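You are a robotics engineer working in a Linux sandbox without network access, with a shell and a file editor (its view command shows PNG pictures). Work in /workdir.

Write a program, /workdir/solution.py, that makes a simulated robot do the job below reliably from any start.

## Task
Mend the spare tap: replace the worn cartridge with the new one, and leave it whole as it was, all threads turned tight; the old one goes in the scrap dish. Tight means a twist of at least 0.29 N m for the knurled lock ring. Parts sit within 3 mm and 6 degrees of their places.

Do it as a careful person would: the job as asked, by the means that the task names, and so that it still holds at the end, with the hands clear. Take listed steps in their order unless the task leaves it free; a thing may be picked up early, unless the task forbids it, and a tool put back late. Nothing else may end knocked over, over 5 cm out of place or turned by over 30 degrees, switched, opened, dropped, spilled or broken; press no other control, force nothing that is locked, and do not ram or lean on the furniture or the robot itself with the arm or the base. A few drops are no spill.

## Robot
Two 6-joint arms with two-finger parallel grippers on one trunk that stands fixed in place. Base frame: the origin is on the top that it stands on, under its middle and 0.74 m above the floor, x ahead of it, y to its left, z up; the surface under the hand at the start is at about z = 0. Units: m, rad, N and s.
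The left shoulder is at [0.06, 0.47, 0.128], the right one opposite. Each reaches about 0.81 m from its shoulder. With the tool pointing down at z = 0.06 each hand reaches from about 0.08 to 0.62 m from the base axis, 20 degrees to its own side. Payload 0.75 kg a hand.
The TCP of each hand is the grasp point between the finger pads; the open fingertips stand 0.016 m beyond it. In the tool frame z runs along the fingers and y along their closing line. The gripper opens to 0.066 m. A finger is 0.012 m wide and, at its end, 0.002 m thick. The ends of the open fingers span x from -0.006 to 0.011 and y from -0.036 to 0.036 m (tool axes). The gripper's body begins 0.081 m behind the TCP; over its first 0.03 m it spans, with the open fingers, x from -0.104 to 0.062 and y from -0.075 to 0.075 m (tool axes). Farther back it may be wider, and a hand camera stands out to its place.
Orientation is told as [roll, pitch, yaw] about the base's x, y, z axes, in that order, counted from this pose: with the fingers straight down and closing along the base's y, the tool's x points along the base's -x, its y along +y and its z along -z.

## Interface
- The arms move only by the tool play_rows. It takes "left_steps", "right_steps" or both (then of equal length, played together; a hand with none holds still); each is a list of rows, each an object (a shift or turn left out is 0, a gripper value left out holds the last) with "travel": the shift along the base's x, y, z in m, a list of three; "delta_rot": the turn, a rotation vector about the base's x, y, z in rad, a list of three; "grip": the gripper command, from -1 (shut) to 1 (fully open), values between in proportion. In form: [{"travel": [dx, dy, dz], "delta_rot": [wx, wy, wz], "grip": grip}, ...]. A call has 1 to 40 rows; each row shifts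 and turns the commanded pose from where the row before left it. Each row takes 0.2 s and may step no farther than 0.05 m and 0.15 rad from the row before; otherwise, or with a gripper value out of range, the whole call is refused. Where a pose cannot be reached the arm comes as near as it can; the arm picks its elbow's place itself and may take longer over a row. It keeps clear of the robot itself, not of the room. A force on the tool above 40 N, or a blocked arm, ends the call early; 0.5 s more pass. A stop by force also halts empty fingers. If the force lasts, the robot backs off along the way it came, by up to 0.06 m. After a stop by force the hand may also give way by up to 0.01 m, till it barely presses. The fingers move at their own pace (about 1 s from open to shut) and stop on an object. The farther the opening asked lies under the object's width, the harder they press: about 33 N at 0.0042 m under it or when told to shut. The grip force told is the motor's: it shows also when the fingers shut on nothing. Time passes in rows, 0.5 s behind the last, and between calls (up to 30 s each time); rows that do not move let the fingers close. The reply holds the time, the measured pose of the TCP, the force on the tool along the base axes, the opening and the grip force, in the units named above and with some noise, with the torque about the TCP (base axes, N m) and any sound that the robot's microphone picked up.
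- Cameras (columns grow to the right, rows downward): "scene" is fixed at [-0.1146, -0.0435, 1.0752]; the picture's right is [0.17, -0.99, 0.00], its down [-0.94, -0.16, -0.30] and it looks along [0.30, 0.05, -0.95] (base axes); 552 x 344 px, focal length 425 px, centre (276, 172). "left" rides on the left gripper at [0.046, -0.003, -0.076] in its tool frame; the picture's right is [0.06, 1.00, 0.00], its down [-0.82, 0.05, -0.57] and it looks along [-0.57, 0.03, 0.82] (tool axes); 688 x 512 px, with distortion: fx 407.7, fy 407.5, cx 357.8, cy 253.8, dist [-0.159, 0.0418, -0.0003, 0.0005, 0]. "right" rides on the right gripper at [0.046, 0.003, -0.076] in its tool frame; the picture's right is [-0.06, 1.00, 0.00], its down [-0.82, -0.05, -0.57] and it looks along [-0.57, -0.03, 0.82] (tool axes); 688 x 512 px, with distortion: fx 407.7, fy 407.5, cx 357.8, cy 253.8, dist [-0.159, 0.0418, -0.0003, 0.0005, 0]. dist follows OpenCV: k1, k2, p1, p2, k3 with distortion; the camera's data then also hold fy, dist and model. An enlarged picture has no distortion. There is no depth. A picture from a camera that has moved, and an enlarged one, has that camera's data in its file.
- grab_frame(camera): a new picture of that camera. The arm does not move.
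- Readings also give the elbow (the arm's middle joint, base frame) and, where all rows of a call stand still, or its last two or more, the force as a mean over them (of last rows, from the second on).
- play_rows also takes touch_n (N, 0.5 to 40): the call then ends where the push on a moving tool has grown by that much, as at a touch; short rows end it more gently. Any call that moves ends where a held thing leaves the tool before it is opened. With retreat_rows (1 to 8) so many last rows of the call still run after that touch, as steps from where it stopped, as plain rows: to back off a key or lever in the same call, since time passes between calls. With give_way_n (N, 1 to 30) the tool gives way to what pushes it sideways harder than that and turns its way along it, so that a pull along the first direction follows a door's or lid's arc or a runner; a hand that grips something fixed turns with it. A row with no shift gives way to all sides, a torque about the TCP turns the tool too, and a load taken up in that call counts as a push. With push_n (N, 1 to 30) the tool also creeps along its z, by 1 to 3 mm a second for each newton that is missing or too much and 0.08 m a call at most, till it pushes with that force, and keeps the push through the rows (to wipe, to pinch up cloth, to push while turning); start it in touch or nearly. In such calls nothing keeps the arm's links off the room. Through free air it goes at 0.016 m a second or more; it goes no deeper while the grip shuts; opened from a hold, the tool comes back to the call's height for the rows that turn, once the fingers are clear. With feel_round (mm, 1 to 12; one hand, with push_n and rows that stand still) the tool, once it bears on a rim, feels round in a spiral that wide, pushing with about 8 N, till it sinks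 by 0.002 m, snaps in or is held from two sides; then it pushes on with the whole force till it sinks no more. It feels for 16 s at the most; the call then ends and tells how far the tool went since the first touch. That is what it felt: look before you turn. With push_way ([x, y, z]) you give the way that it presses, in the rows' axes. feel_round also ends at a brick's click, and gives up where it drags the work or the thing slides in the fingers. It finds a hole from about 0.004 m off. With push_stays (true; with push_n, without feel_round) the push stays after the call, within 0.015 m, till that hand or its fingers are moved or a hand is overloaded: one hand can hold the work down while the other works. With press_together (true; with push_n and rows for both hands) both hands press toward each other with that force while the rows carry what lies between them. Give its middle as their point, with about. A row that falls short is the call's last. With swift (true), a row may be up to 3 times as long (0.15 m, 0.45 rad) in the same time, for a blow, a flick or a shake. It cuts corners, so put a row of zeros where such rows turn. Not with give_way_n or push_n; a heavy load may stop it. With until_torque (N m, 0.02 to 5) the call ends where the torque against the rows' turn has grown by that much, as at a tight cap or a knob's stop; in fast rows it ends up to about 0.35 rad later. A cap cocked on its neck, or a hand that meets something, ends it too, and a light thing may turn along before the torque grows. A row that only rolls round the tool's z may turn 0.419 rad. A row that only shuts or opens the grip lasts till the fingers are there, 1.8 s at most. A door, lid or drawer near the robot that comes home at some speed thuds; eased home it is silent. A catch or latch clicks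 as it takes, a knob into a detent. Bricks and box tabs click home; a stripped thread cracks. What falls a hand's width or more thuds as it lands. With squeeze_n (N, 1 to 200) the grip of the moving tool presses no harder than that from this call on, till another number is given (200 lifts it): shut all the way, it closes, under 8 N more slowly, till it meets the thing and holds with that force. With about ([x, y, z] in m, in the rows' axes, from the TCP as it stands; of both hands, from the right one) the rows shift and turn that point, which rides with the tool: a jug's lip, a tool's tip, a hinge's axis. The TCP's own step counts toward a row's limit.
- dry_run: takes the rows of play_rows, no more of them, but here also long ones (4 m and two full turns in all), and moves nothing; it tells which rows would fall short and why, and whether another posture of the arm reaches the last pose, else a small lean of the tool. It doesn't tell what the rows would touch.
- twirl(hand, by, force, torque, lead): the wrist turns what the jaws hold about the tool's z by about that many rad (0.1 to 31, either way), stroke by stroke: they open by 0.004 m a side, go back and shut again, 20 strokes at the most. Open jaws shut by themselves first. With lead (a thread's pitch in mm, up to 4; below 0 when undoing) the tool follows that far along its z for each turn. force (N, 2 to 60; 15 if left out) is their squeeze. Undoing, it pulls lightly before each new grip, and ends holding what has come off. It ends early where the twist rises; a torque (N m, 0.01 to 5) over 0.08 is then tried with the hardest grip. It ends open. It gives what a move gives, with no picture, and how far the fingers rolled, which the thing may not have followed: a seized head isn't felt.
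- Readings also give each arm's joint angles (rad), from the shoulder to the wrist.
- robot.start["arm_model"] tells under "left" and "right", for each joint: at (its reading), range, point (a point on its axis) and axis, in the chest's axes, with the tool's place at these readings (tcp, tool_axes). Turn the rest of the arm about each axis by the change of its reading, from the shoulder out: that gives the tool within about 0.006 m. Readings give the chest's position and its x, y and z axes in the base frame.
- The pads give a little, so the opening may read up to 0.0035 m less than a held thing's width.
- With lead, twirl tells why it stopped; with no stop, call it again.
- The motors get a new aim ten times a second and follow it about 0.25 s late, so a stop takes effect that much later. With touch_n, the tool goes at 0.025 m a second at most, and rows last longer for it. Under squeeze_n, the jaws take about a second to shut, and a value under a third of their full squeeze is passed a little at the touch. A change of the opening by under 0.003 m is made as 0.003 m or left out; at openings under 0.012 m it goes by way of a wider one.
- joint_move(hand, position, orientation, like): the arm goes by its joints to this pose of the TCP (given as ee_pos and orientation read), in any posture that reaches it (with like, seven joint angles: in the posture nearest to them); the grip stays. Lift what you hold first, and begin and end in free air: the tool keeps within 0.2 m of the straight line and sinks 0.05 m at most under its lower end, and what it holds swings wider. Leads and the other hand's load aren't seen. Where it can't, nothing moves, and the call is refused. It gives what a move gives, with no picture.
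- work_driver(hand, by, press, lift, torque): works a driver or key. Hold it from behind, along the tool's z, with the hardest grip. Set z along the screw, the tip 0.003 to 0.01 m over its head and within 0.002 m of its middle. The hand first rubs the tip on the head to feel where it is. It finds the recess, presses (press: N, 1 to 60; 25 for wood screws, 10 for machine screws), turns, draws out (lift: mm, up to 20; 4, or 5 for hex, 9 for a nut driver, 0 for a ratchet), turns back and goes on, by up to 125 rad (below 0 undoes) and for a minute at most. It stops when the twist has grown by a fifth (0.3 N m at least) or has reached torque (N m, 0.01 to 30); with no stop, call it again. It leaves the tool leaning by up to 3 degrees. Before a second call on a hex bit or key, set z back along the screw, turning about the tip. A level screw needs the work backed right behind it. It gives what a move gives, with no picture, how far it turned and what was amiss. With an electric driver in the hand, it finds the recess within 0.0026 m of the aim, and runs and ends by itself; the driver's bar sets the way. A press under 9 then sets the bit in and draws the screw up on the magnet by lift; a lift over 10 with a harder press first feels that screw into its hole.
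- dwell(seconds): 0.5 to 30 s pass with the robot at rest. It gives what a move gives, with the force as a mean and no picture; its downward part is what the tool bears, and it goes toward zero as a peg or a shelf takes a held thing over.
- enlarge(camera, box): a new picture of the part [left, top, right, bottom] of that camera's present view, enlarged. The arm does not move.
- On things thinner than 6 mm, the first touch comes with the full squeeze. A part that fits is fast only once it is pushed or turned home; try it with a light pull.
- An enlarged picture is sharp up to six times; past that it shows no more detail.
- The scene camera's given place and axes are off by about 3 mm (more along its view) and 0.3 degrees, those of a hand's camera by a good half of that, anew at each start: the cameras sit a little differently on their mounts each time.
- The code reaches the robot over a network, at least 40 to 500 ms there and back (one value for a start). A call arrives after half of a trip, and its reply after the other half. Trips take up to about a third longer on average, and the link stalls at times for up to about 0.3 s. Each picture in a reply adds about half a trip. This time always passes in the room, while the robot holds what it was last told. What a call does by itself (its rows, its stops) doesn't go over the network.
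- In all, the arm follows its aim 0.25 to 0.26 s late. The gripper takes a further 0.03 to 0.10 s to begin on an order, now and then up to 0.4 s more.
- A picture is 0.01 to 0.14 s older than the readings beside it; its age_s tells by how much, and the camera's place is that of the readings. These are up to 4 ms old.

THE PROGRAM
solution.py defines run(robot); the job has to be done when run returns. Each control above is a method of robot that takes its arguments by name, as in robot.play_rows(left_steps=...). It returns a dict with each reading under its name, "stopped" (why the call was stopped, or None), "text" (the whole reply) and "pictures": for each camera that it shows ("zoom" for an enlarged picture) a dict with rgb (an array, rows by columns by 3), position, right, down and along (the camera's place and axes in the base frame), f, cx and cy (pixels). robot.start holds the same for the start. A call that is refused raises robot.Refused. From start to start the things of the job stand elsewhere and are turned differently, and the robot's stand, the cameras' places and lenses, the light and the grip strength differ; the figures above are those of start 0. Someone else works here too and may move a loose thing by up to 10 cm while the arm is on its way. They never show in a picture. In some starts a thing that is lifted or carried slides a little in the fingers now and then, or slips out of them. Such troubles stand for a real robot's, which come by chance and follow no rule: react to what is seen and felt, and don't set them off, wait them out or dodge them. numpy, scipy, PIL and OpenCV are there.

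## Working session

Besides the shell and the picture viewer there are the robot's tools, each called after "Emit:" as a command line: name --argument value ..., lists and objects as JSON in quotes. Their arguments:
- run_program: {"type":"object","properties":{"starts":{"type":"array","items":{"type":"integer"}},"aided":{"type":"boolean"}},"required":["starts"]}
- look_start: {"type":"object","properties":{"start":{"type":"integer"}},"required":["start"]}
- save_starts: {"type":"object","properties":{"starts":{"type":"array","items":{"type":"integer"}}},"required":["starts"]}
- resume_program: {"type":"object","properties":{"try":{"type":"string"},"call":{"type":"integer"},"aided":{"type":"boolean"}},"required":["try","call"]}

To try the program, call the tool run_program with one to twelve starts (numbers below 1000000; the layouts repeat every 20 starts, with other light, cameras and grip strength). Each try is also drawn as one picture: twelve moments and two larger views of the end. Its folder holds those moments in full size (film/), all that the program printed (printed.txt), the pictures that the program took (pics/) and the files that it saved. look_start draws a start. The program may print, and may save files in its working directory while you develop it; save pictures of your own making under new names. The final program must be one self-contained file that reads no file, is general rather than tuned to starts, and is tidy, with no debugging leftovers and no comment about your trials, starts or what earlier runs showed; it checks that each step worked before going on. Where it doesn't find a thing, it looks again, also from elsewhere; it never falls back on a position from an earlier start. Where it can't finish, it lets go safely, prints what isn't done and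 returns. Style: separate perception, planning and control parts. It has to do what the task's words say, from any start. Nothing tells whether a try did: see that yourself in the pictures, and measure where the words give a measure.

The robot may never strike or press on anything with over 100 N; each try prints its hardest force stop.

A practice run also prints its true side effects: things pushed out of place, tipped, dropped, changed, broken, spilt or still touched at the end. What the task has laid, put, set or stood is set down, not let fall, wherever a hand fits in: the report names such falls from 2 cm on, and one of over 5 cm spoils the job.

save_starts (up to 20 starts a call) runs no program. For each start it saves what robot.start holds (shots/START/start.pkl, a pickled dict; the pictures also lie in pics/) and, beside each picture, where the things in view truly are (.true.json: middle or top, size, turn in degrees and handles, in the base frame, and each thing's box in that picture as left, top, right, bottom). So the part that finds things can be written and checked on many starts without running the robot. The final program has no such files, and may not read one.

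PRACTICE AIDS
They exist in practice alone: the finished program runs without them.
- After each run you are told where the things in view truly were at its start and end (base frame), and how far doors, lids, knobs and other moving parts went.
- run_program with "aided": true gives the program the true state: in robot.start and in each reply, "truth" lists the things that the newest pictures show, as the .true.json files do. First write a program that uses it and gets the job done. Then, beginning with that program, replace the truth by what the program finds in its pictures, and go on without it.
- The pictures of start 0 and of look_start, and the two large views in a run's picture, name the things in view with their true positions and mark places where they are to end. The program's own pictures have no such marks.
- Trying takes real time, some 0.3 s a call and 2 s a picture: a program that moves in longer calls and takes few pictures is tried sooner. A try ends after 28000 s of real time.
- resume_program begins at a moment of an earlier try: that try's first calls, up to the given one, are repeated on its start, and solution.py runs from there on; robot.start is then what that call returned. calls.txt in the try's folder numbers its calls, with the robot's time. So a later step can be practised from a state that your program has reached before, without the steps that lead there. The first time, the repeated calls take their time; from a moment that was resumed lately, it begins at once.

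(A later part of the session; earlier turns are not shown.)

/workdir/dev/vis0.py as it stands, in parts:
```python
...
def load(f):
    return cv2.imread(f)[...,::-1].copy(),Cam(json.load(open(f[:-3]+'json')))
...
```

```bash
cd /workdir && cat dev/harness.py dev/drop.py dev/views.py dev/cases.py dev/c3.py dev/lib.py
```

```text
# ---- development only
import pickle, os, time
np.set_printoptions(precision=1,suppress=True,linewidth=200)
TN={'handle':'tap handle','cover dome':'cover dome','heat limit ring':'heat limit ring','lock ring':'knurled lock ring','thrust ring':'thrust ring','worn cartridge':'worn cartridge','new cartridge':'new cartridge','scrap dish':'scrap dish'}
S6=np.r_[[1000]*3,[57.3]*3]
class Spy:
    def __init__(s,robot,n0=0):
        s.robot=robot; s.start=robot.start; s.log=[]; s.n=n0; s.truth={}; s.fresh=set(); s.t=0
        s.take(robot.start)
    def take(s,r):
        if r.get('pictures'): s.fresh=set()
        for t in r.get('truth',[]):
            if 'size' in t and 'centre' in t:
                o=s.truth.get(t['name']); s.truth[t['name']]=t; s.fresh.add(t['name'])
                if o and t['name'] in('tap stand','tap parts board','scrap dish','tap leaflet','washing basket') and (np.linalg.norm(np.subtract(o['centre'],t['centre']))>0.0015 or o['yaw']!=t['yaw']): print('  MOVED',s.n,t['name'],np.subtract(t['centre'],o['centre'])*1000,t['yaw']-o['yaw'])
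    def __getattr__(s,name):
        f=getattr(s.robot,name)
        if name=='Refused': return f
        def g(**kw):
            r=f(**kw); s.n+=1; s.t=r.get('t',s.t)
            d={k:v for k,v in r.items() if k!='pictures'}
            d['pictures']={c:{k:v for k,v in p.items() if k!='rgb'} for c,p in r.get('pictures',{}).items()}
            s.log.append((s.n,name,kw,d)); s.take(r)
            if r.get('stopped'): print('  !',s.n,r['stopped'][:150])
            if r.get('heard'): print('  ~',s.n,r['heard'])
            for k in r:
                if 'short' in k or 'reach' in k or 'leant' in k: print('  SHORT',s.n,k,str(r[k])[:200])
            return r
        return g
def P(pose): return f"{pose.p*1000} yaw {np.degrees(pose.yaw):.1f} tilt {np.degrees(pose.R[:2,2])}"
def show(h,tag=''):
    a=h.arm; print('   ',SPY.n,tag,P(h.pose),'F',np.round(a.reading('wrist_force')),'T',a.twist,'w %.1f'%(a.opening*1000),a.reading('finger_force'))
def truth_of(part):
    t=SPY.truth.get(TN[part.name])
    if t is None or t['name'] not in SPY.fresh: return None,0
    c=np.array(t['centre'])-ORIGIN; yaw=np.radians(t['yaw']+90)
    if part is HANDLE: return upright([c[0]+0.033*np.cos(yaw),c[1]+0.033*np.sin(yaw),c[2]-0.0158],yaw),t['tilt']
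    return upright([c[0],c[1],c[2]-t['size'][2]/2],yaw),t['tilt']
def versus(part,pose):
    t,tilt=truth_of(part)
    if t is None: return ''
    if pose is None: return f'TRUE {P(t)[:-12]} tilt {tilt}'
    d=t.twist_to(pose)*S6
    return f"err {d[:3]}"+(f" {np.degrees(wrap(pose.yaw-t.yaw,part.shape.period)):.1f}" if part.shape.period else f" (yaw {np.degrees(t.yaw):.0f})")+(f' truetilt {tilt}' if tilt>1 else '')
def around(owner,name):
    def deco(fn):
        if owner is None: old=globals()[name]; globals()[name]=lambda *a,**k: fn(old,*a,**k)
        else: old=getattr(owner,name); setattr(owner,name,lambda *a,**k: fn(old,*a,**k))
    return deco
BYSHAPE={p.shape:p for p in (HANDLE,DOME,LIMIT,LOCK,WASHER,WORN,NEW,DISH)}
LAST={}
@around(None,'fit_camera')
def _(f,*a):
    r=f(*a); LAST['fit']=r; return r
@around(Hand,'look')
def _(f,h,things):
    pre=h.pose; pic=f(h,things); r=LAST['fit']; d=pre.twist_to(h.pose)*S6; LAST['pic']=pic; LAST['mount']=(flat(h.mount),h.arm.opening,h.arm.side)
    print(f"  look {SPY.n} {h.arm.side[0]} at {np.round(h.pose.p*1000).astype(int)} {'' if h.fitted else 'NOFIT '}{r.inliers} {r.share:.2f} inn {d[:3]} st {h.calibration.state[18:]*[1000,1000,57]}"+('' if h.mount else ' NOMOUNT')); return pic
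def _finder(name):
    @around(None,name)
    def _(f,picture,shape,*a):
        t0=time.process_time(); s=f(picture,shape,*a); p=BYSHAPE[shape]; extra=''
        if name=='find_held' and s.pose is not None: extra=f" slide {a[1].twist_to(a[0].inverse()@s.pose)*S6}"
        print(f"    {name[5:]} {p} {s.share:.2f} {s.inliers} {'' if s.pose is None else s.pose.p*1000} {versus(p,s.pose)}{extra}"+(f' {time.process_time()-t0:.0f}s' if time.process_time()-t0>1 else '')); LAST['s']=s
        if HOOK: HOOK(name,picture,shape,a,s)
        CASES.append(dict(n=SPY.n,kind=name,part=p.name,cam=(picture.pose.p,picture.pose.R),mount=LAST.get('mount'),args=flat(a),found=flat(s.pose),share=s.share,inliers=s.inliers,truth=SPY.truth.get(TN[p.name]) if TN[p.name] in SPY.fresh else None,origin=ORIGIN))
        return s
HOOK=None; CASES=[]
def flat(a):
    if isinstance(a,Pose): return ('pose',a.p,a.R)
    if isinstance(a,Shape): return ('shape',BYSHAPE[a].name)
    if isinstance(a,(list,tuple)): return [flat(x) for x in a]
    return a
for _n in ('find_near','find_anywhere','find_held','find_threaded'): _finder(_n)
@around(Hand,'lower')
def _(f,h,goal,*a):
    n=SPY.n; r=f(h,goal,*a); print(f"    lower {r<0.003} calls {n}-{SPY.n} miss {goal.twist_to(h.pose)*S6} F {np.round(h.arm.reading('wrist_force'))}"); return r
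@around(Worker,'pull')
def _(f,w,h,forces):
    n=SPY.n; r=f(w,h,forces); print(f"    pull {r} x{SPY.n-n} w {h.arm.opening*1000:.1f} grip {h.arm.reading('finger_force')}"); return r
@around(Arm,'roll')
def _(f,a,angle,*b,**k):
    q=a.q[5]; f(a,angle,*b,**k)
    if k.get('opening') is None: print(f" [{SPY.n}: {np.degrees(a.q[5]-q):.0f} T{a.twist} w{a.opening*1000:.1f}]",end='')
    else: print()
@around(Arm,'follow')
def _(f,a,path,**k):
    f(a,path,**k)
    if k.get('push') is not None and k['push'][2]<-10: print(f"    push {SPY.n} {k['push'][2]} F {np.round(a.reading('wrist_force'))} miss {(a.pose.p-a.chain.forward(path[-1])[0].p)*1000}")
class _Pk(pickle.Pickler):
    def persistent_id(s,o):
        if isinstance(o,Spy): return 'spy'
        if isinstance(o,Part): return 'p:'+o.name
        if isinstance(o,type) and globals().get(o.__name__) is o and o.__module__==Pose.__module__: return 'c:'+o.__name__
class _Un(pickle.Unpickler):
    def persistent_load(s,i): return SPY if i=='spy' else globals()[i[2:]] if i[0]=='c' else {p.name:p for p in BYSHAPE.values()}[i[2:]]
def checkpoint(obj,name):
    obj.link.state['pictures']={}
    with open(f'cp_{name}.pkl','wb') as f: _Pk(f).dump((SPY.n,obj,ORIGIN,SPY.truth))
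def restore(path):
    global ORIGIN
    SPY.n,obj,ORIGIN,SPY.truth=_Un(open(path,'rb')).load()
    obj.__dict__.setdefault('fast',set()); obj.__dict__.setdefault('stand',obj.left.calibration.stand)
    for h in (obj.left,obj.right): h.arm.__dict__.setdefault('adrift',False)
    return obj
def do_steps(job,first=0,last=99):
    for i,(name,*step) in enumerate(job.steps()):
        if first<=i<last:
            if SAVE: checkpoint(job,i)
            print(f'== {i} {name} (call {SPY.n}, t {SPY.t:.0f})'); job.do(*step)
    print(f'== DONE (call {SPY.n}, t {SPY.t:.0f})')
    for k in TN.values():
        t=SPY.truth.get(k)
        if t: print('   end',k,(np.array(t['centre'])-ORIGIN)*1000,t['yaw'],t['tilt'],np.array(t['foot_top_z'])*1000)
SAVE=True
def begin(robot):
    global SPY,ORIGIN
    SPY=Spy(robot); ORIGIN=np.zeros(3)
    if 'cover dome' in SPY.truth: ORIGIN=np.array(SPY.truth['cover dome']['centre'])*[1,1,0]
    elif 'tap handle' in SPY.truth: ORIGIN=np.array(SPY.truth['tap handle']['centre'])*[1,1,0]+[0.033,0,0]
    return SPY
def run(robot):
    import sys,traceback; sys.stdout=open('notes.txt','w',buffering=1)
    begin(robot); pickle.dump({k:v for k,v in robot.start.items() if k!='pictures'},open('start.pkl','wb'))
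    try: main(SPY)
    except Exception: print(traceback.format_exc())
    finally: pickle.dump(SPY.log,open('log.pkl','wb')); pickle.dump(CASES,open('cases.pkl','wb'))
def main(robot):
    link=Link(robot); job=Job(link,*find_hands(link)); rng=np.random.default_rng(int(abs(robot.start['pictures']['scene']['rgb'].astype(int)).sum()))
    job.do(job.get_ready,job.left); views=[]
    def shots(h):
        for pose in lookouts(h)+[tool_pose(mm(-20,h.sign*150,215),-h.facing)]:
            if h.reaches(pose):
                job.travel(h,pose,opening=FULL_OPENING); pic=job.look(h)
                views.append(dict(n=SPY.n,cam=(pic.pose.p,pic.pose.R),mount=LAST['mount'],truth={k:SPY.truth[k] for k in SPY.fresh},origin=ORIGIN,stand=flat(job.stand)))
                pickle.dump(views,open('views.pkl','wb'))
    def drop(h,part,rest):
        for _ in range(3):
            grasp=job.approach(h,part); job.pick(h,part,grasp)
            release=release_of(h,part,job.carried[h][1],rest); hover=release.shifted((free_level(rest.p,job.places)-rest.p[2])*UP)
            k=rng.integers(0,9); old=h.arm.play
            def play(rows,**o):
                rows=[dict(r) for r in rows[:k+3]]; rows[k]['grip']=min(1,(part.width+0.02)/0.033-1); old(rows,**o)
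            h.arm.play=play
            with contextlib.suppress(Setback): h.move(*route(h,hover,job.hang(h),job.places),free=False)
            del h.arm.play; del job.carried[h]; h.arm.adrift=True; h.arm.regain_aim()
            job.travel(h,tool_pose(h.pose.raised_to(0.225).p,h.facing),opening=FULL_OPENING)
            job.travel(h,tool_pose(mm(0,h.sign*20,225),h.facing)); pic=job.look(h)
            link.picture('scene'); t=SPY.truth[TN[part.name]]; c=(np.array(t['centre'])-ORIGIN)*1000
            print('DROP',part,k,c,t['yaw'],t['tilt'],np.array(t['foot_top_z'])*1000,'fresh' if t['name'] in SPY.fresh else 'STALE')
            views.append(dict(n=SPY.n-1,cam=(pic.pose.p,pic.pose.R),mount=LAST['mount'],truth={k:SPY.truth[k] for k in SPY.fresh},origin=ORIGIN,stand=flat(job.stand)))
            if not(np.linalg.norm(c[:2])<45 and c[2]>110 and t['name'] in SPY.fresh): return
            if not job.spot(part,pic): raise Failure('on the tap but not seen')
    try:
        for part in RESTS: drop(job.left,part,upright(RESTS[part]))
        job.stand_by(job.left); job.get_ready(job.right,NEW,DISH)
        drop(job.right,WORN,upright(mm(-55,-275,13)))
    except (Failure,Setback) as e: print('DROP failed',e)
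    for h in (job.left,job.right): job.carried.pop(h,None); job.stand_by(h)
    shots(job.right); job.stand_by(job.right); shots(job.left)
exec(open('/workdir/dev/cases.py').read())
TN={'handle':'tap handle','cover dome':'cover dome','heat limit ring':'heat limit ring','lock ring':'knurled lock ring','thrust ring':'thrust ring','worn cartridge':'worn cartridge','new cartridge':'new cartridge','scrap dish':'scrap dish'}
def load_views(pat):
    for d in sorted(glob.glob('/workdir/runs/'+pat+'*')):
        if not os.path.exists(d+'/views.pkl'): continue
        log=pickle.load(open(d+'/log.pkl','rb')); grabs=[n for n,name,*_ in log if name=='grab_frame']
        files=[f for f in sorted(glob.glob(d+'/pics/*.png')) if not os.path.basename(f).startswith('000')]
        files=files[len(files)-len(grabs):]
        for v in pickle.load(open(d+'/views.pkl','rb')):
            v['file']=files[grabs.index(v['n'])]; v['run']=os.path.basename(d); yield v
exec(open('/workdir/dev/lib.py').read())
PARTS={p.name:p for p in (HANDLE,DOME,LIMIT,LOCK,WASHER,WORN,NEW,DISH)}
def unflat(a):
    if isinstance(a,tuple) and len(a) and isinstance(a[0],str): return Pose(a[1],a[2]) if a[0]=='pose' else PARTS[a[1]].shape
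    if isinstance(a,list):
        return tuple(unflat(x) for x in a) if len(a)==2 and isinstance(a[0],tuple) and a[0][0]=='shape' else [unflat(x) for x in a]
    return a
def truth_pose(name,t,origin):
    if t is None: return None
    c=np.array(t['centre'])-origin; yaw=np.radians(t['yaw']+90)
    if name=='handle': return upright([c[0]+0.033*np.cos(yaw),c[1]+0.033*np.sin(yaw),c[2]-0.0158],yaw)
    return upright([c[0],c[1],c[2]-t['size'][2]/2],yaw)
def load_cases(pat):
    for d in sorted(glob.glob('/workdir/runs/'+pat+'*')):
        if not os.path.exists(d+'/cases.pkl'): continue
        log=pickle.load(open(d+'/log.pkl','rb')); grabs=[n for n,name,*_ in log if name=='grab_frame']
        files=[f for f in sorted(glob.glob(d+'/pics/*.png')) if not os.path.basename(f).startswith('000')]
        files=files[len(files)-len(grabs):]
        for c in pickle.load(open(d+'/cases.pkl','rb')):
            if c['n'] not in grabs: continue
            c['file']=files[grabs.index(c['n'])]; c['run']=os.path.basename(d); yield c
def case_pic(c):
    p=loadpic(c['file']); m,opening,side=c['mount']
    if m is not None: p.mask=finger_mask(p.at(unflat(m)),opening)
    return p.at(Pose(*c['cam']))
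def overlay(p,shape,pose,others=[],size=130,zoom=3):
    im=bgr(p); u=p.project(pose.p+shape.height/2*UP); x0,y0=np.clip(u-size,0,p.size-2*size).astype(int)
    im=cv2.resize(im[y0:y0+2*size,x0:x0+2*size],None,fx=zoom,fy=zoom,interpolation=cv2.INTER_CUBIC)
    e=shape.seen(p,pose,others).placed(pose); px,nr=p.normals(e.points,e.tangents,e.outward); off,st=find_edges(p.rgb,px,nr,2)
    ok=(st>10)&(abs(off)<1)
    draw(im,(px[ok]-[x0,y0]+.5)*zoom-.5,(0,255,0)); draw(im,(px[~ok]-[x0,y0]+.5)*zoom-.5,(255,0,255)); return im
exec(open('/workdir/dev/cases.py').read())
# re-run recorded cases, report changes
for c in load_cases(sys.argv[1]):
    if len(sys.argv)>2 and sys.argv[2] not in c['part']: continue
    p=case_pic(c); a=unflat(c['args']); s=globals()[c['kind']](p,PARTS[c['part']].shape,*a)
    t=truth_pose(c['part'],c['truth'],c['origin'])
    if abs(s.share-c['share'])>0.02 or len(sys.argv)>2: print(c['run'],c['n'],c['kind'],c['part'],round(c['share'],2),'->',round(s.share,2),s.inliers,t and s.pose and (s.pose.p-t.p)*1000)
import glob,json,pickle,os,sys,time
for _f in sorted(glob.glob('/workdir/src/[0-8]*.py')): exec(compile(open(_f).read(),_f,'exec'))
np.set_printoptions(precision=2,suppress=True,linewidth=200)
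def loadpic(f):
    d=json.load(open(f[:-3]+'json')); d['rgb']=cv2.imread(f)[...,::-1]; return Picture(d)
def bgr(p): return np.ascontiguousarray(np.clip(p.rgb,0,255).astype(np.uint8)[...,::-1])
def draw(im,uv,col=(0,255,0),r=1):
    for u in np.reshape(uv,(-1,2)):
        if np.isfinite(u).all() and abs(u).max()<4000: cv2.circle(im,(int(u[0]*8+.5),int(u[1]*8+.5)),int(r*8),col,-1,cv2.LINE_AA,3)
def sheet(ims,cols,f='/workdir/pics/z1.png',scale=1):
    ims=[cv2.resize(i,None,fx=scale,fy=scale,interpolation=cv2.INTER_AREA if scale<1 else cv2.INTER_CUBIC) for i in ims]
    H=max(i.shape[0] for i in ims);W=max(i.shape[1] for i in ims)
    ims=[np.pad(i,((0,H-i.shape[0]),(0,W-i.shape[1]),(0,0))) for i in ims]
    while len(ims)%cols: ims.append(ims[0]*0)
    cv2.imwrite(f,np.vstack([np.hstack(ims[i:i+cols]) for i in range(0,len(ims),cols)]))
def loadk(f):
    rgb,p,R,foc,c,d,m,t=pickle.load(open(f,'rb'));pic=Picture.__new__(Picture)
    pic.rgb=rgb.astype(np.float32);pic.size=np.array(rgb.shape[1::-1]);pic.pose=Pose(p,R);pic.focal=foc;pic.centre=c;pic.dist=d;pic.mask=m;pic.truth=t;pic.kept={};return pic
def rawpic(f):
    d=json.load(open(f[:-3]+'json')); d['rgb']=np.ascontiguousarray(cv2.imread(f)[...,::-1]); return d
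class Replay:
    """feeds back the recorded replies"""
    class Refused(Exception): pass
    def __init__(s,run):
        s.dir=d=sorted(glob.glob('/workdir/runs/'+run+'*'))[0]; s.log=pickle.load(open(d+'/log.pkl','rb')); s.i=0
        if os.path.exists(d+'/start.pkl'): s.start=pickle.load(open(d+'/start.pkl','rb'))
        else: s.start=pickle.load(open('/workdir/shots/%d/start.pkl'%(int(d.split('start')[-1])%20),'rb'))
        s.start['pictures']={c:rawpic(d+f'/pics/000_{c}.png') for c in ('scene','left','right')}
        s.files=[f for f in sorted(glob.glob(d+'/pics/*.png')) if not os.path.basename(f).startswith('000')]; s.k=0
    def __getattr__(s,name):
        def g(**kw):
            n,nm,k0,rep=s.log[s.i]; s.i+=1
            if nm!=name: raise SystemExit(f'replay diverged at {n}: {nm} vs {name}')
            rep=dict(rep)
            if name in('grab_frame','enlarge'):
                c,=rep['pictures']; rep['pictures']={c:dict(rep['pictures'][c],rgb=rawpic(s.files[s.k])['rgb'])}; s.k+=1
            return rep
        return g
```

```bash
cd /workdir && ls runs/035_start40 | head -30; cat > /tmp/q.py <<'E'
import json,glob,numpy as np
for s in (0,1,6,11,14):
    T=json.load(open(glob.glob(f'/workdir/shots/{s}/pics/*scene*.true.json')[0]))
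    T=T if isinstance(T,list) else T.get('things',T)
    o=[t for t in T if t['name']=='tap handle'][0]; o=np.array(o['centre'])*[1,1,0]+[0.033,0,0]
    for t in T:
        if 'centre' in t and not any(k in t['name'] for k in ('tap handle','dome','cartridge','board','stand')): print(s,t['name'],np.round((np.array(t['centre'])-o)*1000),np.round(np.array(t['size'])*1000),t.get('yaw'))
E
python3 /tmp/q.py; python3 -c "import numpy,sys;print(numpy.__version__,sys.version)"; nproc
```

```text
calls.txt
cases.pkl
cp_0.pkl
cp_1.pkl
film
film.png
log.pkl
notes.txt
pics
printed.txt
solution.py
start.pkl
0 scrap dish [ -55. -275.   22.] [95. 95. 25.] -90.0
2.3.5 3.13.15 (main, Aug  5 2026, 12:25:43) [GCC 15.3.0]
2Traceback (most recent call last):
  File "/tmp/q.py", line 7, in <module>
    if 'centre' in t and not any(k in t['name'] for k in ('tap handle','dome','cartridge','board','stand')): print(s,t['name'],np.round((np.array(t['centre'])-o)*1000),np.round(np.array(t['size'])*1000),t.get('yaw'))
                                                                                                                                                                                          ~^^^^^^^^
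KeyError: 'size'
```

View /workdir/start0/pics/000_scene.png

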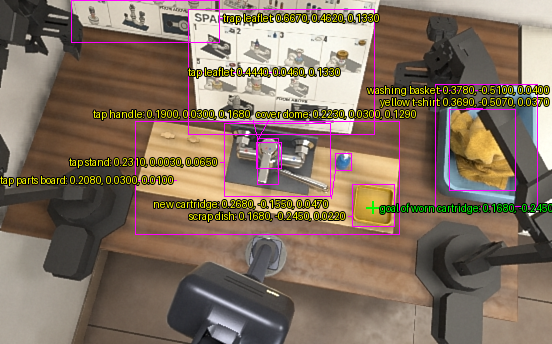

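```bash
cd /workdir && cat > /tmp/q.py <<'E'
import json,glob,numpy as np
for s in range(20):
    T=json.load(open(glob.glob(f'/workdir/shots/{s}/pics/*scene*.true.json')[0]))
    T=T if isinstance(T,list) else T.get('things',T)
    o=[t for t in T if t['name']=='tap parts board'][0]; o=np.array(o['centre'])*[1,1,0]+[0.015,0,0]
    print(s,end=' ')
    for t in T:
        if 'centre' in t and not any(k in t['name'] for k in ('tap handle','dome','cartridge','board','stand','dish','trap','shirt')): print(t['name'],np.round((np.array(t['centre'])-o)*1000).astype(int),np.round(np.array(t.get('size',0))*1000).astype(int),t.get('yaw'),end=' | ')
    print()
E
python3 /tmp/q.py
```

```text
0 washing basket [ 155 -540   40] [300 215  80] 0.0 | tap leaflet [221  16 133] [420 193 265] -87.0 | 
1 tap leaflet [216 -93 133] [420 193 265] -91.0 | washing basket [ 155 -540   40] [300 215  80] 0.0 | filter leaflet [444   0 133] [420 193 265] -90.0 | 
2 tap leaflet [216 -41 133] [420 193 265] -93.0 | washing basket [ 155 -540   40] [300 215  80] 0.0 | filter leaflet [444   0 133] [420 193 265] -90.0 | 
3 tap leaflet [216  85 133] [420 193 265] -93.0 | washing basket [ 155 -540   40] [300 215  80] 0.0 | filter leaflet [444   0 133] [420 193 265] -90.0 | 
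4 tap leaflet [212 -60 133] [420 193 265] -93.0 | filter leaflet [444   0 133] [420 193 265] -90.0 | washing basket [ 155 -540   40] [300 215  80] 0.0 | 
5 tap leaflet [221 -71 133] [420 193 265] -86.0 | washing basket [ 155 -540   40] [300 215  80] 0.0 | filter leaflet [444   0 133] [420 193 265] -90.0 | 
6 tap leaflet [214  18 133] [420 193 265] -94.0 | washing basket [ 155 -540   40] [300 215  80] 0.0 | filter leaflet [444   0 133] [420 193 265] -90.0 | 
7 tap leaflet [201 -46 133] [420 193 265] -90.0 | washing basket [ 155 -540   40] [300 215  80] 0.0 | filter leaflet [444   0 133] [420 193 265] -90.0 | 
8 tap leaflet [227 -49 133] [420 193 265] -88.0 | filter leaflet [444   0 133] [420 193 265] -90.0 | washing basket [ 155 -540   40] [300 215  80] 0.0 | 
9 tap leaflet [221 -36 133] [420 193 265] -93.0 | filter leaflet [444   0 133] [420 193 265] -90.0 | washing basket [ 155 -540   40] [300 215  80] 0.0 | 
10 tap leaflet [235  40 133] [420 193 265] -90.0 | washing basket [ 155 -540   40] [300 215  80] 0.0 | filter leaflet [444   0 133] [420 193 265] -90.0 | Traceback (most recent call last):
  File "/tmp/q.py", line 5, in <module>
    o=[t for t in T if t['name']=='tap parts board'][0]; o=np.array(o['centre'])*[1,1,0]+[0.015,0,0]
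      ~~~~~~~~~~~~~~~~~~~~~~~~~~~~~~~~~~~~~~~~~~~~~~^^^
IndexError: list index out of range
```

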